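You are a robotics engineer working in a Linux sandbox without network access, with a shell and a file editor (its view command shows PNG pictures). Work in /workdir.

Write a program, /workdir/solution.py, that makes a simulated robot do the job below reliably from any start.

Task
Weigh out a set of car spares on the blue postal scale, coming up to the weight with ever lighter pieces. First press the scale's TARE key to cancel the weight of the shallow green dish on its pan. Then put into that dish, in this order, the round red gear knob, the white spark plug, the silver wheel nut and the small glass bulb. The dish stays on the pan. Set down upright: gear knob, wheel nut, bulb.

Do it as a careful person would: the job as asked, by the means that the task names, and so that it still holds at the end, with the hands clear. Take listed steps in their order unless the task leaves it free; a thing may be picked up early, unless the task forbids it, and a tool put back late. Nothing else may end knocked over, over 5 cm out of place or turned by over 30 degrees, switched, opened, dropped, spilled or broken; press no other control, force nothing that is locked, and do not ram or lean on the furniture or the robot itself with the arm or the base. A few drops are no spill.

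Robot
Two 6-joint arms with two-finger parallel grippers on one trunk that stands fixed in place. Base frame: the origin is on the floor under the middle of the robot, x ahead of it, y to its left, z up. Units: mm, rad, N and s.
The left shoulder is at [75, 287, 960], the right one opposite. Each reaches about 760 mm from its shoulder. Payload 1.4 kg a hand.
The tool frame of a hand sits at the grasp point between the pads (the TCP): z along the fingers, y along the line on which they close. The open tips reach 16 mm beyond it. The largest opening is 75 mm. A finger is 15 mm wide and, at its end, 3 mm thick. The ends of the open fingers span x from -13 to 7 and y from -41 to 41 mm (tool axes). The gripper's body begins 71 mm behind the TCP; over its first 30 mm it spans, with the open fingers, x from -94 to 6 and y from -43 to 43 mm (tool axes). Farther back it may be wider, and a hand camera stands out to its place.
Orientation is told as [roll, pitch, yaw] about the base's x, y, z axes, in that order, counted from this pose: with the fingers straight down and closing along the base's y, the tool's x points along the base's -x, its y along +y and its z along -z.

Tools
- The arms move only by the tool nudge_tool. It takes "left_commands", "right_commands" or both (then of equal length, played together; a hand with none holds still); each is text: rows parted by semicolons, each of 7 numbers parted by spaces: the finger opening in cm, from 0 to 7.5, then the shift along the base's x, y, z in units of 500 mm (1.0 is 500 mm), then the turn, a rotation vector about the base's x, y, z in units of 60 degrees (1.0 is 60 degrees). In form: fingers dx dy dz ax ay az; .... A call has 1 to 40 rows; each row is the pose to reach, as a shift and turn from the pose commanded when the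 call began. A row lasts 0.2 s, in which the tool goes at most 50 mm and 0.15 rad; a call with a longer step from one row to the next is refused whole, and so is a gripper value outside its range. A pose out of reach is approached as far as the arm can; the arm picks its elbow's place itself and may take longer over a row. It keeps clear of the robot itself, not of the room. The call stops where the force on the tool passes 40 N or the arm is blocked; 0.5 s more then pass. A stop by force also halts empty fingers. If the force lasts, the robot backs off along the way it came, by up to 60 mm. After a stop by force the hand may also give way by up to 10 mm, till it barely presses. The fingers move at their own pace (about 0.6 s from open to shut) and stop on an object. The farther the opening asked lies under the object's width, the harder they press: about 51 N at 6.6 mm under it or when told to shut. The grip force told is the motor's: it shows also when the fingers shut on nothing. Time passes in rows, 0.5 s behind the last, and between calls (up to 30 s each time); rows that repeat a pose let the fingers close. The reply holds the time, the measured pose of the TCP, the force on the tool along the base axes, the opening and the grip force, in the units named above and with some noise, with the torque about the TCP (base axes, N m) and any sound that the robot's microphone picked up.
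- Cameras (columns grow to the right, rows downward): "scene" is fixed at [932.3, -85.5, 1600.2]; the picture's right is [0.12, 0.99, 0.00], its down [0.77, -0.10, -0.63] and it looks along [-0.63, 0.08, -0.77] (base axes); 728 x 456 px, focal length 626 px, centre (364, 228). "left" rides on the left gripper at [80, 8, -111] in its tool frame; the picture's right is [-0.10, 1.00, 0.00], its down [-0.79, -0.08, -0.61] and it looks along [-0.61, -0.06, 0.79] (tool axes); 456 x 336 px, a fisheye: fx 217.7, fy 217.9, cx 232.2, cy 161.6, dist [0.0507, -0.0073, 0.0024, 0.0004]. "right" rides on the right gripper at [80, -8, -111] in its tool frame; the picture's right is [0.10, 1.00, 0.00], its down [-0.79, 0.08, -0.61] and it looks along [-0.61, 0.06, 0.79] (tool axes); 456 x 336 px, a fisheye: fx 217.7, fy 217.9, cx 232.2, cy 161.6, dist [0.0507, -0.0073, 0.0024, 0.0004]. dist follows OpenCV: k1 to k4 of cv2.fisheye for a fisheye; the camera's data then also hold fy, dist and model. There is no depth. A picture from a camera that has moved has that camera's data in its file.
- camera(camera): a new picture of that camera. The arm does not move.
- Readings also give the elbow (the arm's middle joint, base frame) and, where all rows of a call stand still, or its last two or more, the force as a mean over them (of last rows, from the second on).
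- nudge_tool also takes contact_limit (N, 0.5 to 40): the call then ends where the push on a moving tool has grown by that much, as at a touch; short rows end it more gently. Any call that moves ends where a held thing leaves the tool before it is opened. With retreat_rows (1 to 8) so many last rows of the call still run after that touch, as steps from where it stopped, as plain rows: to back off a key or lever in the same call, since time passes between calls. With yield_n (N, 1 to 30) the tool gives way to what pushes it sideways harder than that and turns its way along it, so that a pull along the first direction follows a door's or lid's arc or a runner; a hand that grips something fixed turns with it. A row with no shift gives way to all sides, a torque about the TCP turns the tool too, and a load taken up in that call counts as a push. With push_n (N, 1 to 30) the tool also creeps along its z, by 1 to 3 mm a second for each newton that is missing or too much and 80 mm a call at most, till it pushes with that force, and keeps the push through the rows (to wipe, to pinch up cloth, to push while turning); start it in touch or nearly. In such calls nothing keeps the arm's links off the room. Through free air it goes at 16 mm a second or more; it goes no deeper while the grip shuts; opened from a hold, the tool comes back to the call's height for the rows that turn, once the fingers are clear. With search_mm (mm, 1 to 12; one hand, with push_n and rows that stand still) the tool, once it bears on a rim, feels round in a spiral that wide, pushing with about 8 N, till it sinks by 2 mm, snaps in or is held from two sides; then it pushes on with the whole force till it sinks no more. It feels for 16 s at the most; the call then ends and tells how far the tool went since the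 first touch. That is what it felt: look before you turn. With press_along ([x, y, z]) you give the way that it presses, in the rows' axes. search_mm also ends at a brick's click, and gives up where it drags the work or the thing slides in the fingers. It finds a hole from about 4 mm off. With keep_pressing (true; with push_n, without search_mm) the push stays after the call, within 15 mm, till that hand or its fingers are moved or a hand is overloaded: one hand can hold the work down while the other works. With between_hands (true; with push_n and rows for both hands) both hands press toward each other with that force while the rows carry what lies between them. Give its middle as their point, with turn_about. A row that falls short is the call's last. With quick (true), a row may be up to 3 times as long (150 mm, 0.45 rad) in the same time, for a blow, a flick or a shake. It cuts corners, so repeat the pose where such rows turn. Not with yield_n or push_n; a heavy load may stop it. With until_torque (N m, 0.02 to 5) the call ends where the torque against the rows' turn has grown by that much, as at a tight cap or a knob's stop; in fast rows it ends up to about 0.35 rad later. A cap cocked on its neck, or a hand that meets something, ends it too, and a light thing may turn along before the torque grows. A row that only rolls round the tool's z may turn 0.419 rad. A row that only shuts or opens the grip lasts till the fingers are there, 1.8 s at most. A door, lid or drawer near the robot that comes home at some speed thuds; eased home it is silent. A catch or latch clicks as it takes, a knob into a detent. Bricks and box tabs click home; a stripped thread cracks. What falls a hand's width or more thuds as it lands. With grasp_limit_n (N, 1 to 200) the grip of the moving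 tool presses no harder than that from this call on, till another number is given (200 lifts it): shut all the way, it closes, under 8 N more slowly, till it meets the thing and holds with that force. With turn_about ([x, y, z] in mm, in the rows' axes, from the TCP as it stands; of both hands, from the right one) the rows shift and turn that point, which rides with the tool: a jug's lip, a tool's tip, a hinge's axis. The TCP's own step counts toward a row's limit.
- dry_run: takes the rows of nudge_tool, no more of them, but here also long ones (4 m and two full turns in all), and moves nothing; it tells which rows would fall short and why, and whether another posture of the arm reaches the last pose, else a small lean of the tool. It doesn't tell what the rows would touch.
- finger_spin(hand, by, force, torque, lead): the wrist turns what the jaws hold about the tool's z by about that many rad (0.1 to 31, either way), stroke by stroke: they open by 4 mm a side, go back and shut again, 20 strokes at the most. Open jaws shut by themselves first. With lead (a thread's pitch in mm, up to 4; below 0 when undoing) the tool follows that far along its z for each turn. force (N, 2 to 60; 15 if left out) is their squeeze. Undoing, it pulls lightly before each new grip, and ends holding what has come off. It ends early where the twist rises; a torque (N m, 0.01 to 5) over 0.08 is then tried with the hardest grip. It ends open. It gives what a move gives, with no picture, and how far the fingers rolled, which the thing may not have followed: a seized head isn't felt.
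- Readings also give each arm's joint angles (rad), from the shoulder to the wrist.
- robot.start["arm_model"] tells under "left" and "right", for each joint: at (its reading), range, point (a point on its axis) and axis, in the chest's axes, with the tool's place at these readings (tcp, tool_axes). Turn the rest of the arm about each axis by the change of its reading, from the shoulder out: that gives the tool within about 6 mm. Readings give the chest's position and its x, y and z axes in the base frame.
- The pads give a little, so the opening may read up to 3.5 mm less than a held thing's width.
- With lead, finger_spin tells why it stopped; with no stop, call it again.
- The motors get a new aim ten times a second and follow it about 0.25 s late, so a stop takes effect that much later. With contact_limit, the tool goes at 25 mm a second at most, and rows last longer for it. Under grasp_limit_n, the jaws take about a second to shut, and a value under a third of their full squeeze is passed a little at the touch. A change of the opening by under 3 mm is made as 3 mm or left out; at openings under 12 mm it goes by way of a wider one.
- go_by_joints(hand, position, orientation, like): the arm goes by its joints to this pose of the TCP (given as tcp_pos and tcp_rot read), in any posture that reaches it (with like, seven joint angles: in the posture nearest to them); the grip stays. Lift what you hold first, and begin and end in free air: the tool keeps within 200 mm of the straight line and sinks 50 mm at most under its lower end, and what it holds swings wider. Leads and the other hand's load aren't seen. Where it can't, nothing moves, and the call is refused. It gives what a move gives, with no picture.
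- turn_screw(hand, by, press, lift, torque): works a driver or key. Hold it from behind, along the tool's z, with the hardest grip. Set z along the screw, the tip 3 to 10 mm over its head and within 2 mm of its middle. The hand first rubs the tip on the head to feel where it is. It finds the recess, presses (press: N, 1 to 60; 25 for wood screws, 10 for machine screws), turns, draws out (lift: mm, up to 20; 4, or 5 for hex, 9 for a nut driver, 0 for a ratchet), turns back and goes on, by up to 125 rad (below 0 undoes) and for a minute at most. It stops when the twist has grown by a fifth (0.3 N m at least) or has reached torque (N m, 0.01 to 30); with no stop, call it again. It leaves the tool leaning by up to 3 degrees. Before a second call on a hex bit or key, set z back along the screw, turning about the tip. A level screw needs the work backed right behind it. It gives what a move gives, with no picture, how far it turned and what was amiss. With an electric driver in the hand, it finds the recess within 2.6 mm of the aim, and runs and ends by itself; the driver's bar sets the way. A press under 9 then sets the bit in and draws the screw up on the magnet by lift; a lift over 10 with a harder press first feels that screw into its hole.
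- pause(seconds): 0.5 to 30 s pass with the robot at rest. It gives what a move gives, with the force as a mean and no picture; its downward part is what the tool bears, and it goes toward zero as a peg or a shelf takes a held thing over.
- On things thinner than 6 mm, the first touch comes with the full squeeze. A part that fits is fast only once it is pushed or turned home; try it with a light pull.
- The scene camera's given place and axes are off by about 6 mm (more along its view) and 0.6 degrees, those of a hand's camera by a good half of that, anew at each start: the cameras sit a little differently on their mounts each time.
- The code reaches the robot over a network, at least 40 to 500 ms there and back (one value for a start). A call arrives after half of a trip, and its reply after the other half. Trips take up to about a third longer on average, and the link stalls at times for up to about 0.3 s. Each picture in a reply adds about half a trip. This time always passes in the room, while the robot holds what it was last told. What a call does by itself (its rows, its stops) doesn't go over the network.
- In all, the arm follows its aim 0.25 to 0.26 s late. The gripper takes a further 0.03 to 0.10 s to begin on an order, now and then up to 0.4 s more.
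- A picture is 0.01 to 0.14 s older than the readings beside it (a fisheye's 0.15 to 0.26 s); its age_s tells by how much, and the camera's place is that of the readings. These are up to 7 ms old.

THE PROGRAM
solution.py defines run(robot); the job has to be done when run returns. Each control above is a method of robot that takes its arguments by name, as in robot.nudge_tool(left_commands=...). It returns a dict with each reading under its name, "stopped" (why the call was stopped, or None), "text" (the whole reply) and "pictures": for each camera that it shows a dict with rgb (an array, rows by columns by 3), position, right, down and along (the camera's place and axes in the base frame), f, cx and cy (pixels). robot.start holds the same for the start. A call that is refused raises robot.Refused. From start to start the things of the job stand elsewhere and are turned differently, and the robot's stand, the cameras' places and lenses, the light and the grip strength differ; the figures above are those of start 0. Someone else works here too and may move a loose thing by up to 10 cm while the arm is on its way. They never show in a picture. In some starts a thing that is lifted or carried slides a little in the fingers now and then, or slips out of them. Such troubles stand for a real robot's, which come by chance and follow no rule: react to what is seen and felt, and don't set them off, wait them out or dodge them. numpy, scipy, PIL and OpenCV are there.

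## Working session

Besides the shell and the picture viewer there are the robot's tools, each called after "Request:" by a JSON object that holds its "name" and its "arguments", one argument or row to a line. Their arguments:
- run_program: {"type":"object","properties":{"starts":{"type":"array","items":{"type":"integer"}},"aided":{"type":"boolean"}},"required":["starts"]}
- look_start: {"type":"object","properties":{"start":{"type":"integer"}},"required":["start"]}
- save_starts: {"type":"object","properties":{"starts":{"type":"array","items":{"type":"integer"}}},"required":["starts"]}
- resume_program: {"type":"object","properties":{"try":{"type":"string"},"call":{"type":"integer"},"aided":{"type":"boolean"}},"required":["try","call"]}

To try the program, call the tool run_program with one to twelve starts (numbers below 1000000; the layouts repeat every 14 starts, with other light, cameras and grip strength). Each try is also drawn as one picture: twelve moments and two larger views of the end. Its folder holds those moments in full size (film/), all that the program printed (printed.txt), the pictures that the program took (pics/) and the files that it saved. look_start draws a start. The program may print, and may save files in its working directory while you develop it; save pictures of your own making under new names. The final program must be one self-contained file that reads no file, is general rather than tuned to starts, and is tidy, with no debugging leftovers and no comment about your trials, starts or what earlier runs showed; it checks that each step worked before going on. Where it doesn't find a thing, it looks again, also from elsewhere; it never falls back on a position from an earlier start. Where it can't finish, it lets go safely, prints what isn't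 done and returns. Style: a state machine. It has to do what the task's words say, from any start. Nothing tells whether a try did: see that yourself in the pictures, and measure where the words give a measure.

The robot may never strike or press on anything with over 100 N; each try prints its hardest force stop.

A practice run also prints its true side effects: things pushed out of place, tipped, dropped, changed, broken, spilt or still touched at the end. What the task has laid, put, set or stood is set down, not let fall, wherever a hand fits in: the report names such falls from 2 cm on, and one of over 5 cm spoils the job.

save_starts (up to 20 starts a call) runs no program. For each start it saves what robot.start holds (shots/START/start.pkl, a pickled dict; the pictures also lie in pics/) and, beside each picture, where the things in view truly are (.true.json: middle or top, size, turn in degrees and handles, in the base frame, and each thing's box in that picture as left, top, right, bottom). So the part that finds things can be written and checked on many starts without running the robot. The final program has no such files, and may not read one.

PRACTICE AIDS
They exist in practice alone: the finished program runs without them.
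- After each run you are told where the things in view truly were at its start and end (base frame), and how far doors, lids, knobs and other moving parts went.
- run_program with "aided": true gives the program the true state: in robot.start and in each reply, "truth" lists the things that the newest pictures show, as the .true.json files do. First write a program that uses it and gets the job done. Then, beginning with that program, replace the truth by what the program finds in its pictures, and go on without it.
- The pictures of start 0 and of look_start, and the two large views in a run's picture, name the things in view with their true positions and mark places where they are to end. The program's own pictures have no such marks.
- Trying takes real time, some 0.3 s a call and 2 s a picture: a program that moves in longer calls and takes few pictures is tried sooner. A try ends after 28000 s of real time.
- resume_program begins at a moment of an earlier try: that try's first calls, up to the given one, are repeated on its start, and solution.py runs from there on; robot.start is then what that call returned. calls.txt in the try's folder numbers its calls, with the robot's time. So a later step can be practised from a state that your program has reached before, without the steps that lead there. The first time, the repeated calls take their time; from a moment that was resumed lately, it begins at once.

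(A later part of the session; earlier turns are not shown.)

```bash
cd /workdir && cat src/b_world.py src/c_arm.py
```

```text
# ---------------------------------------------------------------- what is where

class Desk:
    """What is known of the scale and the spares, and how pictures add to it."""

    def __init__(self):
        self.dish = None
        self.things = {}        # the pose of each spare that has been found
        self.upset = set()      # the spares that may have fallen, or fallen over
        self.misses = []        # (spare, place) where a closer look did not find it

    def level_at(self, points):
        """The height of what a thing at each of these places rests on."""
        x, y, _ = np.moveaxis(self.dish.local(points), -1, 0)
        return np.select([(abs(x) < 82) & (abs(y) < 57), (abs(x) < 86) & (abs(y) < 101),
                          (abs(x + 28) < 113) & (abs(y) < 86)], [DISH_FLOOR, PAN, DECK], TABLE)

    def at_rest(self, kind, seen):
        """A spare's pose, with the height at which it rests there."""
        return Pose(np.r_[seen.p[:2], self.level_at(seen.p) + kind.rest(seen)[1]], seen.R)

    def in_place(self, kind):
        pose = self.things[kind]
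        ends = pose.place(np.outer(kind.ends, UP))
        return kind.right_way_up(pose) and (self.level_at(ends) == DISH_FLOOR).all()

    def guesses(self, view, kind, level, reach):
        """Where the colours suggest a spare on a level, within reach of where it was."""
        def allowed(points):
            x, y, _ = np.moveaxis(self.dish.local(points), -1, 0)
            in_front = self.level_at(view.on_level(view.project(points), PAN))
            near = reach is None or norm((points - self.things[kind].p)[..., :2]) < reach
            return ((self.level_at(points) == level) & ((level >= PAN) | (in_front < PAN))
                    & (x > -210) & (x < (400 if kind in self.upset else 190)) & (abs(y) < 560) & near)

        return search(view, kind, level, allowed)

    def find(self, view, kind, reach=None):
        """The pose at which a view shows a spare, with the level that it rests on, or None."""
        known, upset = self.things.get(kind), kind in self.upset
        guesses = [known] if known and view.visible(known.p) else []
        for level in (TABLE, DISH_FLOOR, PAN, DECK)[:4 if upset else 2]:
            guesses += self.guesses(view, kind, level, reach)
        best, highest = None, 0.43 if view.fisheye else 0.39
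        for guess in guesses:
            seen, score = fit_resting(view, kind, guess, upset)
            if known:
                score -= 0.06 * ramp(norm(guess.p - known.p), 15, 45)
            score -= 0.05 * (reach is None) * sum(other is kind and norm(place - guess.p) < 25
                                                  for other, place in self.misses)
            if score > highest:
                best, highest = (seen, self.level_at(guess.p)), score
        print("fit", round(highest, 2) if best else None)
        return best

    def locate_all(self, view):
        """Seek every spare all over a view; returns the poses of those that it shows."""
        found = {}
        for kind in (KNOB, BULB, PLUG, NUT):
            sighting = self.find(view, kind)
            if sighting:
                seen, level = sighting
                found[kind] = Pose(view.on_level(view.project(seen.p), level + kind.rest(seen)[1]),
                                   seen.R)
                view.hide(kind, seen, 2)
        return found


# ---------------------------------------------------------------- the arms

OPEN = 75.0
JOINTS = [0, 1, 3, 4, 5, 6]
JOINT_PLAY = np.array([4, 14, 9, 6, 5, 6]) / 1000   # by which friction makes a joint trail
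# Sections of a finger: tool z, tool x of its back edge, thickness. Its front edge is at x = 7.
FINGER = np.array([(16, -2, 3), (12, -9, 3), (6, -12, 4.5), (-3, -18, 6), (-16, -28, 10),
                   (-30, -39, 16), (-45, -52, 22), (-60, -70, 25)])
# Spheres (x, y, z, radius) round the gripper's body, the wrist, and the camera on its stalk.
HAND_BODY = np.array([(x, y, -85, 24) for x in (-14, -76) for y in (-45, 0, 45)]
                     + [(-44, 0, -135, 42), (-44, 0, -190, 55), (20, 0, -125, 16),
                        (55, 0, -125, 16), (92, 0, -117, 26)], float)


def finger_points(opening, side):
    return np.array([(x, side * (opening / 2 + out), z) for z, back, thick in FINGER
                     for x in (back, 7) for out in (0, thick)])


def hand_spheres(opening):
    fingers = [(x, side * (opening + thick) / 2, z, thick / 2) for z, back, thick in FINGER
               for x in (back + thick / 3, 7 - thick / 3) for side in (-1, 1)]
    return np.vstack([fingers, HAND_BODY])


class Hindered(Exception):
    """A step did not go as planned."""


class Arm:
    """One arm: its kinematics, its moves and its camera.

    Poses given to it and told by it are true ones. It learns from pictures of things at
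    known places by how much its readings are off.
    """

    def __init__(self, robot, side):
        self.robot, self.side = robot, side
        start, model = robot.start, robot.start["arm_model"][side]
        chest = Pose(np.array(start["chest position"]), np.array(start["chest axes"]).T)
        self.home = np.array(model["at"])[JOINTS]
        self.low, self.high = np.array(model["range"])[JOINTS].T
        self.pivots = chest.place(np.array(model["point"])[JOINTS])
        self.axes = unit(np.array(model["axis"])[JOINTS] @ chest.R.T)
        self.home_tool = chest.times(Pose(np.array(model["tcp"]), np.array(model["tool_axes"]).T))
        self.take(start)
        self.opening = OPEN
        self.lead = np.zeros(6)
        self.offset, self.twist = np.zeros(3), np.eye(3)
        self.doubt = np.diag(np.square([12, 12, 10, 4 * DEG, 4 * DEG, 4 * DEG, 1, 1, 1]))
        self.landmark, self.last_fix = None, self.read
        self.mount = self.read.inverse().times(View(start["pictures"][side]).pose)
        self.tip_rays = {-1: [], 1: []}

    def take(self, reply):
        side = self.side
        self.q = np.array(reply[side + "_joint angles"])[JOINTS]
        self.width = reply[side + "_gripper_width"]
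        self.support = reply[side + "_force"][2]
        self.read = Pose(np.array(reply[side + "_tcp_pos"]), Rotation.from_euler(
            "xyz", reply[side + "_tcp_rot"]).as_matrix() @ TOOL_DOWN)

    @property
    def pose(self):
        return Pose(self.read.p + self.offset, self.read.R @ self.twist)

    def outward(self, points):
        """The bearing of points from the shoulder."""
        return bearing(points - self.pivots[0])

    # -- kinematics, for many joint vectors at once

    def forward(self, q):
        """True tool positions and axes, and the Jacobians."""
        R, shift = np.tile(np.eye(3), (len(q), 1, 1)), np.zeros((len(q), 3))
        pivots, axes = [], []
        for pivot, axis, angle in zip(self.pivots, self.axes, (q - self.home).T):
            pivots.append(R @ pivot + shift)
            axes.append(R @ axis)
            R = R @ turn_about(axis, angle)
            shift = pivots[-1] - R @ pivot
        p = R @ self.home_tool.p + shift
        columns = np.concatenate([np.cross(axes, p - np.array(pivots)), axes], -1)
        return p + self.offset, R @ (self.home_tool.R @ self.twist), columns.transpose(1, 2, 0)

    def inverse(self, p, R):
        """Joint vectors for these poses, and the room (rad) that each leaves to the limits."""
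        q = np.tile(self.home, (len(p), 1))
        swing = self.outward(p - 100 * R[:, :, 2] - 44 * R[:, :, 0])
        heading = bearing(R[:, :, 1]) - np.pi / 2
        q[:, 0], q[:, 1:5], q[:, 5] = -swing, (0.9, 1.3, 0.4, np.pi / 2), wrap(heading - swing)
        weights = np.array([1, 1, 1, 200, 200, 200.0])
        miss, busy = np.zeros(len(p)), np.arange(len(p))
        for _ in range(16):
            at, axes, J = self.forward(q[busy])
            error = np.c_[p[busy] - at, turn_vector(R[busy] @ axes.transpose(0, 2, 1))] * weights
            miss[busy] = norm(error)
            Jt = J.transpose(0, 2, 1) * weights
            step = np.linalg.solve(Jt @ Jt.transpose(0, 2, 1) + 25 * np.eye(6),
                                   Jt @ error[..., None])[..., 0]
            step /= np.maximum(1, np.abs(step).max(1, keepdims=True) / 0.5)
            q[busy] = np.clip(q[busy] + step, self.low + [0, 0, 0.28, 0, 0, 0], self.high)
            busy = busy[(miss[busy] > 0.05) & (np.abs(step).max(1) > 1e-4)]
            if not len(busy):
                break
        room = np.minimum(q - self.low - [0, 0, 0.28, 0, 0, 0], self.high - q).min(1)
        return q, np.where(miss < 0.5, room, -1.0)

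    def joints_for(self, pose):
        q, room = self.inverse(pose.p[None], pose.R[None])
        if room[0] < 0.02:
            raise Hindered(f"a pose is out of the {self.side} arm's reach")
        return q[0]

    # -- moves

    def nudge(self, rows, **options):
        text = ";".join(" ".join(f"{value:.6f}" for value in [self.opening / 10, *row])
                        for row in rows)
        reply = self.robot.nudge_tool(**{self.side + "_commands": text}, **options)
        self.take(reply)
        if reply["stopped"] or "out of reach" in reply["text"]:
            self.lead = np.zeros(6)
            raise Hindered(reply["stopped"] or f"the {self.side} arm fell short")

    def follow(self, waypoints, pace):
        """Go through these joint vectors at so many mm a row, leading each joint by its play."""
        aims, at, lead = [self.q + self.lead], self.q, self.lead
        for q in waypoints:
            lead = np.where(np.abs(q - at) > 0.001, np.sign(q - at) * JOINT_PLAY, lead)
            p, R, _ = self.forward(np.linspace(aims[-1], q + lead, 9))
            turns = norm(turn_vector(R[1:] @ R[:-1].transpose(0, 2, 1)))
            count = int(8 * max(norm(np.diff(p, axis=0)).max() / pace, turns.max() / 0.13)) + 1
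            aims += list(np.linspace(aims[-1], q + lead, count + 1)[1:])
            at = q
        p, R, _ = self.forward(np.array(aims + aims[-1:]))
        for first in range(0, len(p) - 1, 40):
            part = slice(first + 1, first + 41)
            self.nudge(np.c_[(p[part] - p[first]) / 500,
                             turn_vector(R[part] @ R[first].T) / (60 * DEG)])
        self.lead = np.clip(aims[-1] - self.q, -JOINT_PLAY, JOINT_PLAY)
        if self.support > 6.5 and self.pose.p[2] > p[-1, 2] + 5:
            raise Hindered(f"the {self.side} hand came down on something")

    def move(self, pose, pace=35.0, tolerance=12.0):
        """Move, and move again as long as the hand has not got there."""
        for _ in range(4):
            self.follow([self.joints_for(pose)], pace)
            if norm(self.pose.p - pose.p) < tolerance:
                return

    def swung(self, q, height):
        """These joint angles, with the shoulder turned so that the hand rises by this much."""
        return q + np.eye(6)[1] * height / self.forward(q[None])[2][0, 2, 1]

    def steer(self, lead, rows):
        """Shift the joints' aims, in so many rows, till they lead by this much."""
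        aims = np.linspace(self.q + self.lead, self.q + lead, rows + 1)
        p, R, _ = self.forward(aims)
        steps = np.c_[(p - p[0]) / 500, turn_vector(R @ R[0].T) / (60 * DEG)]
        self.nudge(np.vstack([steps[1:], steps[-1]]))
        self.lead = aims[-1] - self.q

    def come_down(self, pose, heights):
        """Pass through the places from which swings down by these heights would end at the pose."""
        self.follow([self.swung(self.joints_for(pose), height) for height in heights], pace=12)

    def line_up(self, pose, height):
        """Come down to this height, and correct till a swing from there would end at the pose."""
        for _ in range(4):
            self.come_down(pose, [height])
            landing = self.swung(self.q, pose.p[2] - self.pose.p[2])
            if norm(self.forward(landing[None])[0][0] - pose.p) < 1.5:
                return

    def rise(self, height):
        """Swing the hand up by this much."""
        goal = self.read.p[2] + height
        for _ in range(5):
            if goal - self.read.p[2] > 6:
                self.follow([self.swung(self.q, goal - self.read.p[2])], pace=10)

    def touch_down(self, pose, spare):
        """Come to rest at this pose, or up to so many mm under it.

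        The last of the way is gone with the shoulder alone, so that the hand can only lag
        behind because it is held up, and not because a joint turns back and sticks.
        """
        self.line_up(pose, 12)
        lead = self.lead.copy()
        lead[1] = JOINT_PLAY[1]
        self.steer(self.swung(self.q, pose.p[2] + 1 - self.pose.p[2]) - self.q + lead, 5)
        while self.pose.p[2] > pose.p[2] - spare:
            height = self.read.p[2]
            self.steer(self.swung(self.q, -7) - self.q + self.lead, 3)
            if height - self.read.p[2] < 2.5:
                return self.steer(np.zeros(6), 1)
        raise Hindered("the hand met nothing to rest on")

    def rests_on(self, level):
        """Take note that the fingertips touch this level."""
        tips = np.vstack([finger_points(self.width, side)[:8] for side in (-1, 1)])
        excess = self.pose.place(tips)[:, 2].min() - level - 1
        if excess > 11:
            raise Hindered("a finger came down on something")
        doubt = self.doubt + np.diag([1, 1, 4] + [DEG ** 2] * 3 + [0] * 3)
        gain = doubt[2] / (doubt[2, 2] + 0.3)
        self.offset = self.offset - gain[:3] * excess
        self.doubt, self.last_fix = doubt - np.outer(gain, doubt[2]), self.read

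    def set_fingers(self, opening, force=None):
        self.opening = opening
        options = {} if force is None else {"grasp_limit_n": force}
        self.nudge(np.zeros((3, 6)), **options)

    # -- seeing

    def look(self):
        view = View(self.robot.camera(camera=self.side)["pictures"][self.side])
        view.pose = self.mount
        if self.width > OPEN - 2:
            self.calibrate_mount(view)
            view.pose = self.mount
        for side in (-1, 1):
            finger = finger_points(self.width, side)
            for first in range(0, len(finger) - 4, 4):
                view.free[view.cover(finger[first:first + 8])] = 0
        view.free[int(view.project([0, 0, -52])[1]):] = 0
        view.pose = self.pose.times(self.mount)
        return view

    def calibrate_mount(self, view):
        """Shift the camera on its mount so that it sees the open fingertips where they are."""
        tips = {side: np.array([5.2, side * 39.2, 16]) for side in (-1, 1)}
        weight, pull = np.eye(3) * 0.01, self.mount.p * 0.01
        for side, tip in tips.items():
            pixel = find_fingertip(view, tip)
            if pixel is not None and norm(pixel - view.project(tip)) < 13:
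                self.tip_rays[side].append(view.rays(pixel))
            if self.tip_rays[side]:
                ray = unit(np.median(self.tip_rays[side], 0))
                across = np.eye(3) - np.outer(ray, ray)
                weight, pull = weight + across, pull + across @ tip
        self.mount = Pose(np.linalg.solve(weight, pull), self.mount.R)

    def fix(self, view, known, spreads, fit):
        """Correct the hand's pose, and a body's place and yaw, by a picture of the body.

        The spreads tell how well the body's place (mm) and yaw are known beforehand, and
        fit(poses, covariance) gives the correction. Returns the body's pose, or None.
        """
        way = norm(self.read.p - self.last_fix.p) + 120 * norm(
            turn_vector(self.read.R @ self.last_fix.R.T))
        doubt = self.doubt + np.diag(np.square(
            [0.6 + 0.025 * way] * 3 + [(0.1 + 0.004 * way) * DEG] * 3 + [0.1, 0.1, 0.001]))
        if self.landmark is not known:
            doubt[6:], doubt[:, 6:] = 0, 0
            doubt[6:, 6:] = np.diag(np.square([spreads[0], spreads[0], spreads[1]]))
        hand = self.pose

        def poses(x):
            return (Pose(hand.p + x[:3], hand.R @ turn(x[3:6])).times(self.mount),
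                    Pose(known.p + [x[6], x[7], 0], turn_about(UP, x[8]) @ known.R))

        state, doubt = fit(poses, doubt)
        if state is None:
            return None
        self.offset, self.twist = self.offset + state[:3], self.twist @ turn(state[3:6])
        view.pose, self.landmark = poses(state)
        self.doubt, self.last_fix = (doubt + doubt.T) / 2, self.read
        return self.landmark
```

```bash
cd /workdir && cat src/d_plan.py; cat dev/hook.py; cat build.sh
```

```text
# ---------------------------------------------------------------- planning

UNFIT = 100.0       # a plan that costs this much is not to be carried out
LEANS = np.arange(-5, 7) * 7.5 * DEG
TRUNK = (Pose(np.array([78.0, 0.0, 855.0]), np.eye(3)), (135, 443, 52))


def box_gap(spheres, boxes):
    """The least gap between each set of spheres and boxes given as (pose, half sizes)."""
    gap = np.full(spheres.shape[:-2], 99.0)
    for pose, half in boxes:
        beyond = np.abs(pose.local(spheres[..., :3])) - half
        distance = norm(np.maximum(beyond, 0)) + np.minimum(beyond.max(-1), 0)
        gap = np.minimum(gap, (distance - spheres[..., 3]).min(-1))
    return gap


def sphere_gap(spheres, others):
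    """The least gap between each set of spheres and the other spheres."""
    gap = np.full(spheres.shape[:-2], 99.0)
    for other in others:
        distance = norm(spheres[..., :3] - other[:3]) - other[3]
        gap = np.minimum(gap, (distance - spheres[..., 3]).min(-1))
    return gap


def carried(spheres, p, R):
    """Spheres that are given in the tool's frame, for each of many poses of the tool."""
    centres = spheres[:, :3] @ R.transpose(0, 2, 1) + p[:, None]
    return np.concatenate([centres, np.broadcast_to(spheres[:, 3:], (*centres.shape[:2], 1))], -1)


def crowding(gap):
    return (np.maximum(15 - gap, 0) / 5) ** 2 + UNFIT * (gap < 2)


def strain(room):
    return (np.maximum(0.4 - room, 0) / 0.15) ** 2 + UNFIT * (room < 0.09)


class Surroundings:
    """What a hand has to keep clear of."""

    def __init__(self, dish, spheres):
        def box(centre, half):
            return Pose(dish.place(centre), dish.R), half

        self.spheres = spheres
        self.scale = [box((-28, 0, -30), (113, 86, 18)), box((0, 0, -30), (86, 101, 27))]
        self.walls = ([box((x, 0, 0), (3, 60, 9)) for x in (-82, 82)]
                      + [box((0, y, 0), (85, 3, 9)) for y in (-57, 57)])
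        self.back_of_desk = [box((430, 0, 0), (300, 900, 45))]

    def gap(self, spheres, inside_dish=False):
        boxes = self.walls + ([] if inside_dish else self.scale)
        return np.minimum(box_gap(spheres, boxes), sphere_gap(spheres, self.spheres))

    def hand_cost(self, spheres, level):
        """What speaks against working here, with the fingertips near this level."""
        body = spheres[:, -len(HAND_BODY):]
        gap = np.minimum(self.gap(spheres, level > TABLE), box_gap(body, [TRUNK] + self.scale))
        gap = np.minimum(gap, (body[..., 2] - body[..., 3]).min(1) - level)
        return crowding(gap) + 6 * ramp(box_gap(spheres, self.back_of_desk), 10, -40)


def tip_depth(R):
    """How far the fingertips reach below the TCP."""
    return np.max(-finger_points(0, 1) @ R[2])


@dataclass(eq=False)
class Grip:
    """A way of picking a thing up."""
    arm: Arm
    opening: float
    twist: float      # the hand's heading, counted from the thing's yaw
    lean: float
    cost: float = 0.0

    def hand(self, thing, level):
        """The hand's pose: the thing lies as deep between the pads as the level allows."""
        R = tool_axes(bearing(thing.R[:, 2] if thing.R[2, 2] < 0.9 else thing.R[:, 0])
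                      + self.twist, self.lean)
        x = -1.5 + 3.2 * self.lean
        z = (tip_depth(R) - (thing.p[2] - level) - x * np.sin(self.lean)) / np.cos(self.lean)
        return Pose(thing.p - R @ ([x, 0, z] if z > 1 else [-4, 0, 1]), R)


def find_grips(arm, kind, thing, level, surroundings):
    """The best grip of this arm for each lean and, on a lying thing, each way round."""
    standing = thing.R[2, 2] > 0.9
    twists = np.arange(0, 360, 180 if not standing else 15 if kind is KNOB else 30) * DEG
    leans = LEANS if kind.tilt_error(thing.R[:, 2]) > 0.5 else LEANS[LEANS > -0.2]
    best = {}
    for spare in (30, 20, 12):
        opening = min(OPEN, kind.width + spare + 2 * (kind is KNOB))
        grips = [Grip(arm, opening, twist, lean) for twist in twists for lean in leans]
        hands = [grip.hand(thing, level) for grip in grips]
        p, R = np.array([hand.p for hand in hands]), np.array([hand.R for hand in hands])
        (q, room), (_, above) = arm.inverse(p, R), arm.inverse(p + 20 * UP, R)
        costs = (strain(np.minimum(room, above)) + 0.4 * q[:, 5] ** 2 + (30 - spare) / 6
                 + surroundings.hand_cost(carried(hand_spheres(opening), p, R), level))
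        for grip, cost in zip(grips, costs):
            on_corners = kind is NUT and standing and np.cos(6 * grip.twist) > 0
            grip.cost = cost + 6 * on_corners + abs((grip.lean - 8 * DEG) / (17 * DEG)) ** 3
            group = (grip.lean, 0 if standing else grip.twist)
            if grip.cost < (best[group].cost if group in best else UNFIT):
                best[group] = grip
    return list(best.values())


@dataclass(eq=False)
class Setting:
    """A way of setting a gripped thing down."""
    grip: Grip
    hand: Pose
    level: float
    opening: float
    body: np.ndarray      # the thing's spheres
    spheres: np.ndarray   # these and the hand's
    cost: float


def find_settings(kind, grip, held, spots, surroundings, fits):
    """The best few ways of setting the held thing down, the right way up, at each spot."""
    arm, level, opening = grip.arm, spots[0, 2], kind.width + 14
    leans = np.arange(-38, 49) * DEG
    errors = kind.tilt_error(tool_axes(0.0, leans) @ held.R[:, 2])
    picks = np.unique(np.clip(errors.argmin() + np.array([-8, 0, 8]), 0, len(leans) - 1))
    picks = picks[errors[picks] < (20 if kind is NUT else 11) * DEG]
    spot, pick, twist = grid(np.arange(len(spots)), picks, np.arange(-60, 61, 15) * DEG)
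    if not len(spot):
        return []
    R = tool_axes(arm.outward(spots[spot]) + twist, leans[pick])
    p = spots[spot] - R @ held.p
    p[:, 2] = level - (R[:, 2] @ np.vstack([held.place(kind.points), finger_points(0, 1)]).T).min(1)
    body = carried(kind.spheres(held), p, R)
    costs = fits(body) + (errors[pick] / (3 * DEG)) ** 2 + twist ** 2 + grip.cost
    wrist = p - 150 * R[:, :, 2] - 44 * R[:, :, 0]
    costs[norm(wrist - arm.pivots[1]) > 620] = UNFIT
    keep = np.flatnonzero(costs < UNFIT)
    if not len(keep):
        return []
    spot, p, R, body, costs = spot[keep], p[keep], R[keep], body[keep], costs[keep]
    hand = carried(hand_spheres(opening), p, R)
    costs += strain(arm.inverse(p + 15 * UP, R)[1]) + surroundings.hand_cost(hand, level)
    return [(spot[k], Setting(grip, Pose(p[k], R[k]), level, opening, body[k],
                              np.vstack([body[k], hand[k]]), costs[k]))
            for k in np.flatnonzero(costs < UNFIT)]


def thin_out(settings, each=5):
    """The cheapest few of the (spot, setting) pairs for each spot."""
    kept = {}
    for spot, setting in sorted(settings, key=lambda pair: pair[1].cost):
        if len(kept.setdefault(spot, [])) < each:
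            kept[spot].append(setting)
    return list(kept.values())


def arrange(choices):
    """The setting for the first thing that also leaves the best room for those that follow.

    For each thing, in order, choices holds its settings, in one list for each spot.
    """
    plans = [(0.0, [])]
    for by_spot in filter(None, choices):
        settings = [setting for group in by_spot for setting in group]
        bounds = np.cumsum([0] + [len(group) for group in by_spot])
        spheres = np.array([setting.spheres for setting in settings])
        own, gaps, longer = np.array([setting.cost for setting in settings]), {}, []
        for cost, plan in plans:
            for earlier in plan:
                if earlier not in gaps:
                    gaps[earlier] = sphere_gap(spheres, earlier.body)
            costs = cost + own + sum(crowding(gaps[earlier]) for earlier in plan)
            best = [a + costs[a:b].argmin() for a, b in zip(bounds, bounds[1:])]
            best = sorted(best, key=costs.__getitem__)[:6 if plan else None]
            longer += [(costs[k], plan + [settings[k]]) for k in best]
        plans = sorted(longer, key=lambda entry: entry[0])[:120]
    return plans[0]


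def hover(arm, pose, height):
    """A pose about this high over another, drawn toward the shoulder as far as reach demands."""
    inward = -attitude(arm.outward(pose.p))[:, 0]
    back, share = grid([0, 0.2, 0.4, -0.3, 0.7, -0.6, 1], [1, 0.7, 0.4])
    order = np.argsort(-share, kind="stable")
    p = pose.p + height * share[order, None] * (UP + back[order, None] * inward)
    R = np.tile(pose.R, (len(p), 1, 1))
    fine = (arm.inverse(p, R)[1] > 0.07) & (box_gap(carried(HAND_BODY, p, R), [TRUNK]) > 0)
    if not fine.any():
        raise Hindered("there is no room over a place")
    return Pose(p[fine.argmax()], pose.R)


def route(arm, goal, spheres, surroundings, margin):
    """Joint waypoints to the goal, raised at the shoulder wherever something is in the way."""
    end = arm.joints_for(goal)
    line = np.linspace(arm.q, end, 15)
    rise = np.array([0, 1, 0, -1, 0, 0]) / arm.forward(line)[2][:, 2, 1:2]
    lifts = np.arange(0, 200, 8.0)
    lowest = arm.low + 0.02
    q = np.clip(line[:, None] + lifts[:, None] * rise[:, None], lowest, arm.high - 0.02)
    moved = carried(spheres, *arm.forward(q.reshape(-1, 6))[:2])
    gaps = np.min([surroundings.gap(moved), box_gap(moved, [TRUNK]) + margin - 4,
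                   box_gap(moved, surroundings.back_of_desk) + margin,
                   (moved[..., 2] - moved[..., 3]).min(1) - TABLE], 0).reshape(len(line), -1)
    gaps = np.minimum.accumulate(gaps[:, ::-1], 1)[:, ::-1]
    share = np.linspace(0, 1, len(line))
    wanted = np.minimum(margin, np.minimum(gaps[0, 0] + 100 * share, gaps[-1, 0] + 100 * share[::-1]))
    needed = np.minimum((gaps < wanted[:, None]).sum(1), len(lifts) - 1)
    steps = np.abs(np.subtract.outer(np.arange(len(line)), np.arange(len(line))))
    needed = np.max(needed - 2 * np.maximum(steps - 1, 0), 1)
    return [*q[np.arange(len(line)), needed][0 if needed[0] else 1:], *[end] * int(needed[-1] > 0)]


# ======== DEV HOOK
import pickle as _pk, traceback as _tb, time as _tm
import builtins as _bi
_txt=open('trace.txt','w')
def _pr(*a): _bi.print(*a,file=_txt,flush=True)
def print(*a):
    _pr(*a)
    if len(a)==1: _bi.print(*a)
class _Spy:
    def __init__(s,r): s.r=r; s.start=r.start; s.Refused=r.Refused; s.log=[('start',{},r.start)]; s.job=None; s.t=0
    def __getattr__(s,n):
        def f(**kw):
            r=getattr(s.r,n)(**kw); s.log.append((n,kw,r)); s.t=r.get('t',s.t)
            if n=='nudge_tool':
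                ex=[l for l in r['text'].split('\n') if any(w in l for w in ('sound','reach','click','thud','heard'))]
                if r['stopped'] or ex: _pr(f'   [{len(s.log)-1}] stopped={r["stopped"]} {[e[:160] for e in ex]}')
            return r
        return f
_fo=fit_outline
def fit_outline(*a,**k):
    global _share
    r=_fo(*a,**k); _share=r[2]; return r
_fix=Arm.fix
def _fix2(self,view,known,*a):
    res=_fix(self,view,known,*a); S=self.robot
    S.log.append(('fix',dict(side=self.side,ok=res is not None,share=_share,pose=((res or known).p,(res or known).R),cam=(view.pose.p,view.pose.R),hand=(self.pose.p,self.pose.R),offset=self.offset,twist=turn_vector(self.twist),sd=np.sqrt(np.diag(self.doubt)),kind=S.job.kind and S.job.kind.name,dish=known is S.job.dish),None)); S.nfix=getattr(S,'nfix',0)
    return res
def _wrap(name):
    f=getattr(Job,name)
    def g(self):
        S=self.robot; _pr(f'[{sum(l[0] in ("nudge_tool","camera","pause") for l in S.log)}] t={S.t:.0f} {name} {self.kind.name if self.kind else ""}')
        S.log.append(('state',dict(name=name,kind=self.kind and self.kind.name),None))
        r=f(self)
        if name=='plan' and self.setting and self.kind:
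            s=self.setting; _pr(f'    {s.grip.arm.side} lean {s.grip.lean/DEG:.0f} twist {s.grip.twist/DEG:.0f} open {s.grip.opening:.0f} cost {s.grip.cost:.1f}/{s.cost:.1f} at {self.dish.local(s.body[:,:3].mean(0)).round()} thing {self.things[self.kind].p.round()}')
        return r
    g.__name__=name; setattr(Job,name,g)
def run(robot):
    Arm.fix=_fix2
    for n in STATES:
        if hasattr(Job,n) and not hasattr(getattr(Job,n),'_w'): _wrap(n); getattr(Job,n)._w=1
    S=_Spy(robot)
    try:
        S.job=Job(S); S.job.run()
    except Exception: _tb.print_exc()
    finally: _pk.dump(S.log,open('log.pkl','wb'))
STATES='survey seek tare plan approach descend close carry set_down inspect recover review finish'.split()
#!/bin/bash
cd /workdir; cat src/[a-e]_*.py > solution.py; [ "$1" = final ] || cat dev/hook.py $1 >> solution.py; python3 -m py_compile solution.py && wc -l solution.py
```

```bash
cd /workdir && cat src/e_job.py
```

```text
# ---------------------------------------------------------------- the job

class GiveUp(Exception):
    """The job cannot be finished."""


class Job:
    """The state machine: each state is a method that returns the next one."""

    def __init__(self, robot):
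        self.robot = robot
        self.arms = [Arm(robot, side) for side in ("left", "right")]
        self.arm = None           # the one at work; the other is parked
        self.dish = None
        self.things = {}          # where each spare is
        self.tared = False
        self.done = []            # the spares that are in the dish, in order
        self.choices = {}         # for each spare, its pose and the ways from there to the dish
        self.setting = None       # the plan for the spare in hand or next to be
        self.held = None          # its pose in the hand
        self.tries = {}

    def run(self):
        state = self.survey
        while state:
            try:
                state = state()
            except (Hindered, self.robot.Refused) as trouble:
                print(f"{state.__name__}: {trouble}")
                state = self.recover
            except GiveUp as reason:
                print(f"Giving up: {reason}")
                state = self.finish

    # -- what is known

    @property
    def kind(self):
        return next((kind for kind in SPARES if kind not in self.done), None)

    def count(self, what, most):
        self.tries[what] = self.tries.get(what, 0) + 1
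        if self.tries[what] > most:
            raise GiveUp(f"too many tries to {what}")
        return self.tries[what]

    def level_under(self, thing):
        return DISH_FLOOR if self.over_dish(thing.p) else TABLE

    def over_dish(self, points):
        return (np.abs(self.dish.local(points)[..., :2]) < DISH_INSIDE).all(-1)

    def over_table(self, points):
        x, y, _ = np.moveaxis(self.dish.local(points), -1, 0)
        beside_scale = (np.abs(y) > 100) | (np.abs(x + 28) > 115)
        return (x > -280) & (x < 200) & (np.abs(y) < 480) & beside_scale

    def surroundings(self, without=None):
        return Surroundings(self.dish, [sphere for kind, pose in self.things.items()
                                        if kind is not without for sphere in kind.spheres(pose)])

    # -- seeing

    def find(self, view, kind, near=None, reach=130):
        """Look for a spare, on the table and in the dish; returns its pose or None."""
        free, best, likest = view.free.copy(), None, 0.55
        for other in (KNOB, PLUG, BULB) if kind is NUT else ():
            pose = self.find(view, other, near, reach + 40)
            if pose:
                free[view.cover(pose.place(other.points), 3)] = 0
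        view.free, free = free, view.free
        for level, region in ((TABLE, self.over_table), (DISH_FLOOR, self.over_dish)):
            def allowed(points):
                return region(points) & (near is None or norm((points - near)[..., :2]) < reach)

            pose, score = search(view, kind, level, allowed)
            if score > likest:
                best, likest = pose, score
        view.free = free
        return best

    def locate(self, view, kind):
        """A spare's pose by the scene camera, or None."""
        pose = self.find(view, kind)
        seen = fit_resting(view, kind, pose) if pose and kind is KNOB else None
        if seen:
            height = self.at_rest(kind, Pose(pose.p, seen.R)).p[2]
            return Pose(view.on_level(view.project(seen.p), height), seen.R)
        return pose

    def sight_dish(self):
        """Correct the working hand's pose by the dish; returns the view."""
        view = self.arm.look()
        free = view.free.copy()
        for kind, pose in self.things.items():
            pose = self.arm.pose.times(self.held) if self.held and kind is self.kind else pose
            for _, points in kind.pieces:
                view.free[view.cover(pose.place(points), 3)] = 0

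        def fit(poses, covariance):
            starts = [np.zeros(len(covariance)), fit_sighting(
                view, aim_at_green(view, self.dish), poses, covariance, 0.1)[0]]
            state, covariance, share = max(
                (fit_outline(view, [DISH, DISPLAY], poses, covariance, (12, 8, 5, 3, 1.5, 1.5), x)
                 for x in starts), key=lambda result: result[2])
            print("dish", round(share, 2))
            return state if share > 0.5 else None, covariance

        seen = self.arm.fix(view, self.dish, (0.5, 0.4 * DEG), fit)
        if seen is None:
            raise Hindered("the dish is not where it was")
        self.dish, view.free = seen, free
        return view

    def spot(self, view, reaches):
        """The pose at which the hand's camera shows the next spare, sought ever farther off."""
        kind, known = self.kind, self.things[self.kind]
        for reach in reaches:
            near = self.find(view, kind, known.p, reach) if reach else known
            seen = near and fit_resting(view, kind, near)
            if seen:
                return seen
        raise Hindered(f"the {kind.name} is not to be seen")

    def at_rest(self, kind, seen):
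        """A spare's pose, with the height at which it rests there."""
        tilt = np.arccos(seen.R[2, 2].clip(-1, 1))
        _, height = min(kind.rests, key=lambda rest: abs(rest[0] - tilt))
        return Pose(np.r_[seen.p[:2], self.level_under(seen) + height], seen.R)

    def sight_thing(self):
        """Look at the next spare with the working hand; tells whether it has been moved."""
        arm, kind, known = self.arm, self.kind, self.things[self.kind]
        view, tracked = arm.look(), arm.landmark is known
        seen = self.spot(view, (0, 35, 150) if tracked and kind is not KNOB else (35, 150))
        moved = (norm(seen.p - known.p) > (20 if tracked else 35)
                 or seen.R[:, 2] @ known.R[:, 2] < 0.9)
        if moved:
            known = self.at_rest(kind, seen)
        self.things[kind] = arm.fix(
            view, known, (20 if moved else 4, 30 * DEG), lambda poses, covariance: fit_sighting(
                view, seen, poses, covariance, 0.008 if kind is KNOB else 0.04))
        return moved

    def sight_held(self, view):
        """See how the spare lies in the fingers; tells whether it has slid."""
        hand = self.arm.pose
        seen = fit_held(view, self.kind, hand.times(self.held), hand.R[:, 1])
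        if seen:
            seen = hand.inverse().times(seen)
            print("slid", (seen.p - self.held.p).round(1),
                  (turn_vector(seen.R @ self.held.R.T)[1] / DEG).round())

    # -- moving

    def travel(self, goal, arm=None):
        arm = arm or self.arm
        spheres, margin, pace = hand_spheres(OPEN), 30, 45
        if self.held:
            spheres = np.vstack([hand_spheres(arm.width), self.kind.spheres(self.held)])
            margin, pace = 20, 25
        arm.follow(route(arm, goal, spheres, self.surroundings(self.held and self.kind), margin),
                   pace)

    def park(self, arm, x=330, y=330):
        goal = Pose(np.array([x, y if arm.side == "left" else -y, 1000.0]), TOOL_DOWN)
        if norm(arm.pose.p - goal.p) > 40:
            self.travel(goal, arm)

    def employ(self, arm):
        """Make this the working arm, and let it take its bearings from the dish if it is new."""
        self.park(next(other for other in self.arms if other is not arm))
        self.arm, arm.opening = arm, OPEN
        if arm.landmark is None:
            self.overlook_scale()

    def overlook_scale(self):
        """Go where the hand's camera sees the whole scale; returns that view."""
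        arm = self.arm
        R = tool_axes(arm.outward(self.dish.p), np.arange(5, 36, 5) * DEG)
        p = self.dish.p - R @ [-105, 0, 145]
        k = np.argmax(arm.inverse(p, R)[1] > 0.2)
        self.travel(Pose(p[k], R[k]))
        return self.sight_dish()

    # -- the states

    def survey(self):
        """Find the dish and the spares with the scene camera."""
        attempt = self.count("find everything", 14)
        if attempt > 1:
            for arm in self.arms:
                self.park(arm, *((330, 330), (230, 520), (300, 140))[attempt % 3 - 2])
        view = View(self.robot.camera(camera="scene")["pictures"]["scene"])
        dish = locate_dish(view)
        if dish is None:
            return self.survey
        if self.dish is None or norm(dish.p - self.dish.p) > 12:
            self.dish = dish
        missing = []
        for kind in SPARES[len(self.done):]:
            pose = self.locate(view, kind)
            if pose:
                self.things[kind] = pose
            else:
                missing.append(kind)
        if self.kind in missing:
            return self.survey
        return self.plan if self.tared else self.tare

    def tare(self):
        """Press the TARE key with shut fingers, and see that the display then shows zero."""
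        force = (10, 18, 28, 30)[self.count("tare the scale", 4) - 1]
        arm, R = self.plan_key_press()
        self.employ(arm)

        def at_key():
            return Pose(self.dish.place(TARE_KEY) - R @ [4.5, 0, 0] + UP * (
                tip_depth(R) + (R @ [4.5, 0, 0])[2]) - (R @ [0, 0, 15.5]) * [1, 1, 0], R)

        self.travel(hover(arm, at_key(), 60))
        self.sight_dish()
        arm.opening = 0.0
        arm.move(at_key().shifted(15 * UP), pace=15)
        print("display", read_display(self.sight_dish(), self.dish))
        arm.move(at_key().shifted(3 * UP), pace=6)
        arm.nudge(np.zeros((5, 6)), push_n=force, press_along=[0, 0, -1])
        arm.lead = np.zeros(6)
        arm.move(hover(arm, at_key(), 25), tolerance=4)
        self.robot.pause(seconds=2)
        text = (read_display(self.sight_dish(), self.dish)
                or read_display(self.overlook_scale(), self.dish))
        print("display", text)
        self.tared = text is not None and text < 48
        return self.plan if self.tared else self.tare

    def plan_key_press(self):
        key, options = self.dish.place(TARE_KEY), []
        twist, lean = grid(np.arange(-45, 46, 15) * DEG, np.arange(10, 41, 5) * DEG)
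        for arm in self.arms:
            R = tool_axes(arm.outward(key) + twist, lean)
            p = key - R @ [4.5, 0, 15.5]
            gap = box_gap(carried(hand_spheres(0), p, R), self.surroundings().walls + [TRUNK])
            costs = (strain(arm.inverse(p + 30 * UP, R)[1]) + crowding(gap) + twist ** 2
                     + (lean / (20 * DEG)) ** 2)
            options += zip(costs, [arm] * len(R), R)
        cost, arm, R = min(options, key=lambda option: option[0])
        if cost >= UNFIT:
            raise GiveUp("the TARE key is out of reach")
        return arm, R

    def dish_settings(self, kind, grip, held):
        x, y = grid(np.arange(-66, 67, 11), np.arange(-40, 41, 10))
        around = self.surroundings(kind)

        def fits(body):
            inside = DISH_INSIDE - np.abs(self.dish.local(body[..., :3])[..., :2]) - body[..., 3:]
            return crowding(np.minimum(inside.min((1, 2)) + 2, sphere_gap(body, around.spheres)))

        return find_settings(kind, grip, held, self.dish.place(np.c_[x, y, 0 * x]), around, fits)

    def table_settings(self, kind, grip, held):
        x, y = grid(np.arange(-130, 51, 45), [-290, -230, -170, 170, 230, 290])
        around = self.surroundings(kind)
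        spots = self.dish.place(np.c_[x, y, np.full(len(x), TABLE - DISH_FLOOR)])
        return find_settings(kind, grip, held, spots, around,
                             lambda body: crowding(around.gap(body) - 25))

    def ways(self, kind, thing, settings):
        """Ways of taking a thing from this pose to one of the places that settings gives."""
        level, found = self.level_under(thing), []
        for arm in self.arms:
            for grip in find_grips(arm, kind, thing, level, self.surroundings(kind)):
                found += settings(kind, grip, grip.hand(thing, level).inverse().times(thing))
        return thin_out(found)

    def later_choices(self):
        for kind in SPARES[len(self.done) + 1:]:
            if kind in self.things and kind not in self.choices:
                self.choices[kind] = self.ways(kind, self.things[kind], self.dish_settings)
        return [self.choices.get(kind) for kind in SPARES[len(self.done) + 1:]]

    def plan(self):
        """Choose arm, grip and place for the next spare."""
        kind = self.kind
        if kind is None:
            return self.finish
        if kind not in self.things:
            return self.survey
        self.count(f"plan for the {kind.name}", 14)
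        direct = self.ways(kind, self.things[kind], self.dish_settings)
        if direct:
            self.setting = arrange([direct, *self.later_choices()])[1][0]
            return self.approach
        relays = [group[0] for group in self.ways(kind, self.things[kind], self.table_settings)]
        for self.setting in relays[:10]:
            grip, thing = self.setting.grip, self.things[kind]
            there = self.setting.hand.times(grip.hand(thing, self.level_under(thing)).inverse()).times(thing)
            if self.ways(kind, there, self.dish_settings):
                return self.approach
        raise GiveUp(f"the {kind.name} is out of reach")

    def grip_pose(self):
        thing = self.things[self.kind]
        return self.setting.grip.hand(thing, self.level_under(thing))

    def approach(self):
        """Go over the spare and look at it; plan anew if it is not as the plan took it to be."""
        self.employ(self.setting.grip.arm)
        planned = self.grip_pose()
        self.travel(hover(self.arm, planned, 85))
        moved = self.sight_thing()
        if moved or norm(turn_vector(self.grip_pose().R @ planned.R.T)) > 12 * DEG:
            return self.plan
        return self.descend

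    def descend(self):
        """Bring the open fingers round the spare, looking on the way."""
        arm, kind = self.arm, self.kind
        level = self.level_under(self.things[kind])
        arm.move(hover(arm, self.grip_pose(), 32 if kind is KNOB else 25), pace=20)
        if self.sight_thing():
            arm.move(hover(arm, arm.pose, 50))
            return self.plan
        arm.opening = self.setting.grip.opening
        for attempt in range(4):
            if kind is KNOB:
                arm.move(self.grip_pose(), pace=8, tolerance=1.5)
            else:
                arm.touch_down(self.grip_pose(), 20)
                arm.rests_on(level)
            if self.sight_thing():
                arm.move(hover(arm, arm.pose, 70))
                return self.plan
            goal = self.grip_pose()
            miss = np.abs((arm.pose.p - goal.p) @ attitude(bearing(goal.R[:, 1])))
            print("miss", miss.round(1))
            if (miss < np.array([1.5 if kind is KNOB else 2.5, 3, 4]) + 0.5 * attempt).all():
                return self.close
        raise Hindered(f"the fingers do not line up with the {kind.name}")

    def close(self):
        """Grip the spare, and feel that it is between the pads."""
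        arm, kind = self.arm, self.kind
        self.count(f"grip the {kind.name}", 6)
        arm.set_fingers(0.0, kind.force)
        print("width", arm.width)
        if not kind.width - 5 < arm.width < kind.width + 5:
            raise Hindered(f"the fingers closed to {arm.width:.0f} mm on the {kind.name}")
        self.held = arm.pose.inverse().times(self.things[kind])
        self.held.p[1] = 0
        return self.carry

    def check_hold(self):
        if self.arm.width < self.kind.width - 6:
            raise Hindered(f"the {self.kind.name} slipped out")

    def carry(self):
        """Lift the spare and take it over its place."""
        arm, kind = self.arm, self.kind
        arm.rise(20)
        self.check_hold()
        self.travel(hover(arm, self.setting.hand, 40))
        self.check_hold()
        return self.set_down

    def set_down(self):
        """Lower the spare till it rests, let go and draw back."""
        arm, kind, setting = self.arm, self.kind, self.setting
        if setting.level > TABLE:
            self.sight_dish()
            arm.line_up(setting.hand, 14)
            self.sight_held(self.sight_dish())
        arm.touch_down(setting.hand, 12 if setting.level > TABLE else 25)
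        print("rest", (arm.pose.p - setting.hand.p).round(1))
        self.check_hold()
        self.things[kind], self.held = arm.pose.times(self.held), None
        arm.set_fingers(setting.opening)
        arm.rise(20)
        arm.rise(22)
        return self.inspect

    def inspect(self):
        """See that the spare is in the dish, the right way up."""
        kind = self.kind
        view = self.arm.look()
        pose = self.things[kind] = self.at_rest(kind, self.spot(view, (0, 35, 80)[kind is KNOB:]))
        if self.over_dish(pose.p) and kind.tilt_error(pose.R[:, 2]) < 0.5:
            self.done.append(kind)
        self.choices = {}
        return self.plan

    def recover(self):
        """Let go of what is held, draw back and look at everything again."""
        self.count("recover", 12)
        self.let_go()
        return self.survey

    def let_go(self):
        arm = self.arm
        if arm is None:
            return
        self.held = None
        if arm.opening == 0:
            arm.set_fingers(min(OPEN, arm.width + 14))
        if arm.pose.p[2] < TABLE + 110:
            arm.rise(TABLE + 120 - arm.pose.p[2])
        arm.opening = OPEN

    def finish(self):
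        for arm in self.arms:
            self.park(arm)
        undone = ["tare"] * (not self.tared) + [k.name for k in SPARES if k not in self.done]
        print("Not done: " + ", ".join(undone) if undone else "Done.")


def run(robot):
    Job(robot).run()
```

```bash
cd /workdir && cat dev/lib.py dev/t_plan.py dev/tr.sh dev/moves.py dev/calls.py dev/show.py; ls runs; ls runs/015*12*; cat runs/015*_9*/trace.txt 2>/dev/null | head -100
```

```text
import sys,pickle,json,time,glob,os
exec(''.join(open(f).read() for f in sorted(glob.glob('/workdir/src/[a-e]_*.py'))))
from PIL import Image
np.set_printoptions(suppress=True,linewidth=200,precision=1)
NM={'gear knob':'gear knob','spark plug':'spark plug','wheel nut':'wheel nut','bulb':'tail lamp bulb'}
def tr(n):
    d=json.load(open(f'shots/{n}/pics/000_scene.true.json'))
    d=d if isinstance(d,list) else d['things']
    return {t['name']:t for t in d if 'centre' in t}
def true_pose(k,T):
    t=T[NM[k.name]]; tilt,h=k.rests[0]; yaw=t['yaw']*DEG+{'spark plug':-np.pi/2,'bulb':np.pi/2}.get(k.name,0)
    R=attitude(yaw,tilt); p=np.array([*t['centre'][:2],TABLE+h])
    if tilt: p=p-R[:,2]*sum(k.ends)/2
    return Pose(p,R)
def true_dish(T): return Pose(np.array([*T['coin dish']['centre'][:2],DISH_FLOOR]),attitude(T['coin dish']['yaw']*DEG))
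def overlay(v,pieces,pose,half,out=300,img=None,cam=None,label='',at=None):
    cam=cam or v.pose
    c=v.project(pose.p if at is None else at,cam); z=out/(2*half)
    M=np.array([[z,0,out/2-z*c[0]],[0,z,out/2-z*c[1]]])
    im=cv2.warpAffine((v.rgb if img is None else np.dstack([img*255]*3)).astype(np.uint8),M,(out,out),flags=cv2.INTER_CUBIC)
    if pieces:
        P,N,K=outline(v,cam,pieces,pose); uv=v.project(pose.place(P),cam)
        s,cl=find_edges(v,uv,N,np.array([c for c,_ in pieces])[K],1.5)
        for (a,b),ss,cc in zip(uv@M[:,:2].T+M[:,2],s,cl):
            if 1<=a<out-1 and 1<=b<out-1: im[int(b):int(b)+2,int(a):int(a)+2]=(0,255,255) if cc>.5 and abs(ss)<1 else (255,0,255)
    cv2.putText(im,label,(2,12),0,0.42,(0,0,0),3);cv2.putText(im,label,(2,12),0,0.42,(255,255,0),1)
    return im
def sheet(ims,cols,f='pics/m.png'):
    ims=list(ims); ims+=[0*ims[0]]*(-len(ims)%cols)
    Image.fromarray(np.vstack([np.hstack(ims[i:i+cols]) for i in range(0,len(ims),cols)])).save(f)
class Fake:
    def __init__(s,st): s.start=st; s.pic=None
    def camera(s,camera): return s.pic
def replay(run):
    """yield (n,state,kind,arm,view,truth,fixes) for each hand picture, with the estimate that the run had after it"""
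    log=pickle.load(open(run+'/log.pkl','rb')); F=Fake(log[0][2]); arms={s:Arm(F,s) for s in('left','right')}; n=0; st={'name':'','kind':''}
    for i,(name,kw,r) in enumerate(log):
        if name in('nudge_tool','camera','pause'): n+=1
        if name=='state': st=kw
        if name=='nudge_tool': [a.take(r) for a in arms.values()]
        if name=='camera' and kw['camera']!='scene':
            a=arms[kw['camera']]; fx=[]
            for l in log[i+1:]:
                if l[0]!='fix': break
                fx.append(l[1])
            if fx: a.offset,a.twist=fx[-1]['offset'],turn(fx[-1]['twist'])
            F.pic=r
            yield n,st['name'],st['kind'],a,a.look(),{t['name']:t for t in r.get('truth',[]) if 'centre' in t},fx
import builtins
def cached(pat='*'):
    for f in sorted(sum((glob.glob(f'cache/{p}.pkl') for p in pat.split(',')),[])):
        yield from pickle.load(open(f,'rb'))
def view_of(c):
    v=View(c['pic']); v.pose=Pose(*c['cam']); v.free=c['free'].astype(np.float32); return v
def pic_at(run,n):
    log=pickle.load(open(glob.glob('runs/'+run)[0]+'/log.pkl','rb')); _,kw,r=[l for l in log if l[0] in('nudge_tool','camera','pause')][n-1]
    return View(r['pictures'][kw['camera']]),{t['name']:t for t in r.get('truth',[]) if 'centre' in t}
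exec(open('dev/lib.py').read())
class Rb: pass
for n in map(int,sys.argv[1:]):
    rb=Rb(); rb.start=pickle.load(open(f'shots/{n}/start.pkl','rb')); T=tr(n); J=Job(rb); J.dish=true_dish(T); J.things={k:true_pose(k,T) for k in SPARES}
    t0=time.time(); a,R=J.plan_key_press(); s=f'{n} key {a.side[0]} {np.arccos(-R[2,2])/DEG:.0f} |'
    for k in SPARES:
        try: J.plan()
        except GiveUp as e: s+=str(e); break
        S=J.setting; g=S.grip; th=J.things[k]; J.things[k]=S.hand.times(g.hand(th,TABLE).inverse()).times(th); J.done.append(k); J.choices={}
        s+=f" {g.arm.side[0]} {g.lean/DEG:.0f}/{np.arccos(-S.hand.R[2,2])/DEG:.0f} o{g.opening:.0f} c{g.cost:.0f}/{S.cost:.0f} {J.dish.local(J.things[k].p)[:2].round()} h{(bearing(S.hand.R[:,1])-np.pi/2)/DEG:.0f}|"
    print(s,'%.0fs'%(time.time()-t0),flush=True)
#!/bin/bash
# compact trace
for d in runs/$1; do echo "== $d"; sed -E 's/^\[([0-9]+)\] t=[0-9]+ (\w+) .*/\1:\2/; s/ +/ /g; s/stopped=None//' $d/trace.txt | tr '\n' ' ' | sed -E 's/ ([0-9]+:plan)/\n\1/g' | head -${2:-40}; echo; done
"""true moves of the spares between pictures"""
exec(open('dev/lib.py').read())
for run in sorted(sum((glob.glob('runs/'+a) for a in sys.argv[1:]),[])):
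    log=pickle.load(open(run+'/log.pkl','rb')); n=0; last={}; st={'name':'','kind':''}; print('==',run)
    for name,kw,r in log:
        if name in('nudge_tool','camera','pause'): n+=1
        if name=='state': st=kw
        if name not in('camera','start'): continue
        for t in r.get('truth',[]):
            if 'centre' in t and t['name'] in [*NM.values(),'coin dish','postal scale']:
                s=np.array([*t['centre'],t['yaw'],t['tilt']]); l=last.get(t['name'])
                if l is not None and (np.abs(s-l[1])>[1,1,1,3,2]).any(): print(f"  {l[0]}-{n} {st['name']}/{(st['kind'] or '')[-4:]}: {t['name'][-4:]}",s.astype(int),(s-l[1]).astype(int))
                last[t['name']]=(n,s)
"""calls.py run range : readings by call"""
exec(open('dev/lib.py').read())
run=glob.glob(f'runs/{sys.argv[1]}')[0]; log=pickle.load(open(run+'/log.pkl','rb'))
sel=eval(sys.argv[2]); n=0
for name,kw,r in log:
    if name in('nudge_tool','camera','pause'): n+=1
    if n not in sel: continue
    if name=='state': print('--',kw['name'],kw['kind'])
    if name=='nudge_tool':
        side='left' if 'left_commands' in kw else 'right'; rows=np.array([[float(v) for v in x.split()] for x in kw[side+'_commands'].split(';')])
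        print(n,f"t={r['t']:.1f}",side[0],len(rows),'rows',rows[-1,1:4]*500,'pos',np.array(r[side+'_tcp_pos']),'F',np.array(r[side+'_force']),'w',r[side+'_gripper_width'],r[side+'_gripper_force'],{k:v for k,v in kw.items() if 'comm' not in k} or '',r['stopped'] or '')
    if name=='fix': print('    fix',kw['ok'],'dish' if kw['dish'] else kw['kind'],kw['pose'][0],'hand',kw['hand'][0],'off',kw['offset'],'tw',kw['twist']/DEG,'sd',kw['sd'][:3])
"""show.py run first last [cols] [scale] : hand pictures with the fitted outlines"""
exec(open('dev/lib.py').read())
run=glob.glob(f'runs/{sys.argv[1]}')[0]; log=pickle.load(open(run+'/log.pkl','rb'))
sel=eval(sys.argv[2]); cols=int(sys.argv[3]) if len(sys.argv)>3 else 4; z=float(sys.argv[4]) if len(sys.argv)>4 else 1
K={k.name:k for k in SPARES}; ims=[]; n=0; state=''
for i,(name,kw,r) in enumerate(log):
    if name=='state': state=kw['name']
    if name in('nudge_tool','camera','pause'): n+=1
    if name!='camera' or n not in sel: continue
    v=View(r['pictures'][kw['camera']]); im=cv2.resize(v.rgb.astype(np.uint8),(int(456*z),int(336*z)),interpolation=cv2.INTER_CUBIC); lab=f'{n} {state}'
    fx=[]
    for l in log[i+1:]:
        if l[0]!='fix': break
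        fx.append(l[1])
    lab+=' '+' '.join('%.2f'%f.get('share',0) for f in fx)
    for f in fx[-1:]:
        pieces=[DISH,DISPLAY] if f['dish'] else K[f['kind']].pieces; P=Pose(*f['pose']); C=Pose(*f['cam'])
        for a,b in (v.project(P.place(outline(v,C,pieces,P)[0]),C)+.5)*z:
            if 0<=a<456*z-1 and 0<=b<336*z-1: im[int(b),int(a)]=(0,255,255) if f['ok'] else (255,0,255)
    cv2.putText(im,lab,(2,12),0,0.45,(0,0,0),3);cv2.putText(im,lab,(2,12),0,0.45,(255,255,0),1)
    ims.append(im if kw['camera']=='scene' and 0 else im[:int(float(os.environ.get('H',240))*z)] if kw['camera']!='scene' else cv2.resize(v.rgb.astype(np.uint8),(int(456*z),int(float(os.environ.get('H',240))*z))))
sheet(ims,cols)
002_start0
003_start0
003_start1
003_start2
003_start3
004_start0
004_start12
004_start16
004_start22
004_start5
004_start7
005_start3
006_start1
006_start7
007_start19
007_start7
008_start0
009_start0
010_start0
011_start1
012_start1
012_start2
012_start3
013_start3
013_start5
014_start3
014_start5
015_start10
015_start11
015_start13
015_start14
015_start6
015_start7
015_start8
015_start9ls: cannot access 'runs/015*12*': No such file or directory
```

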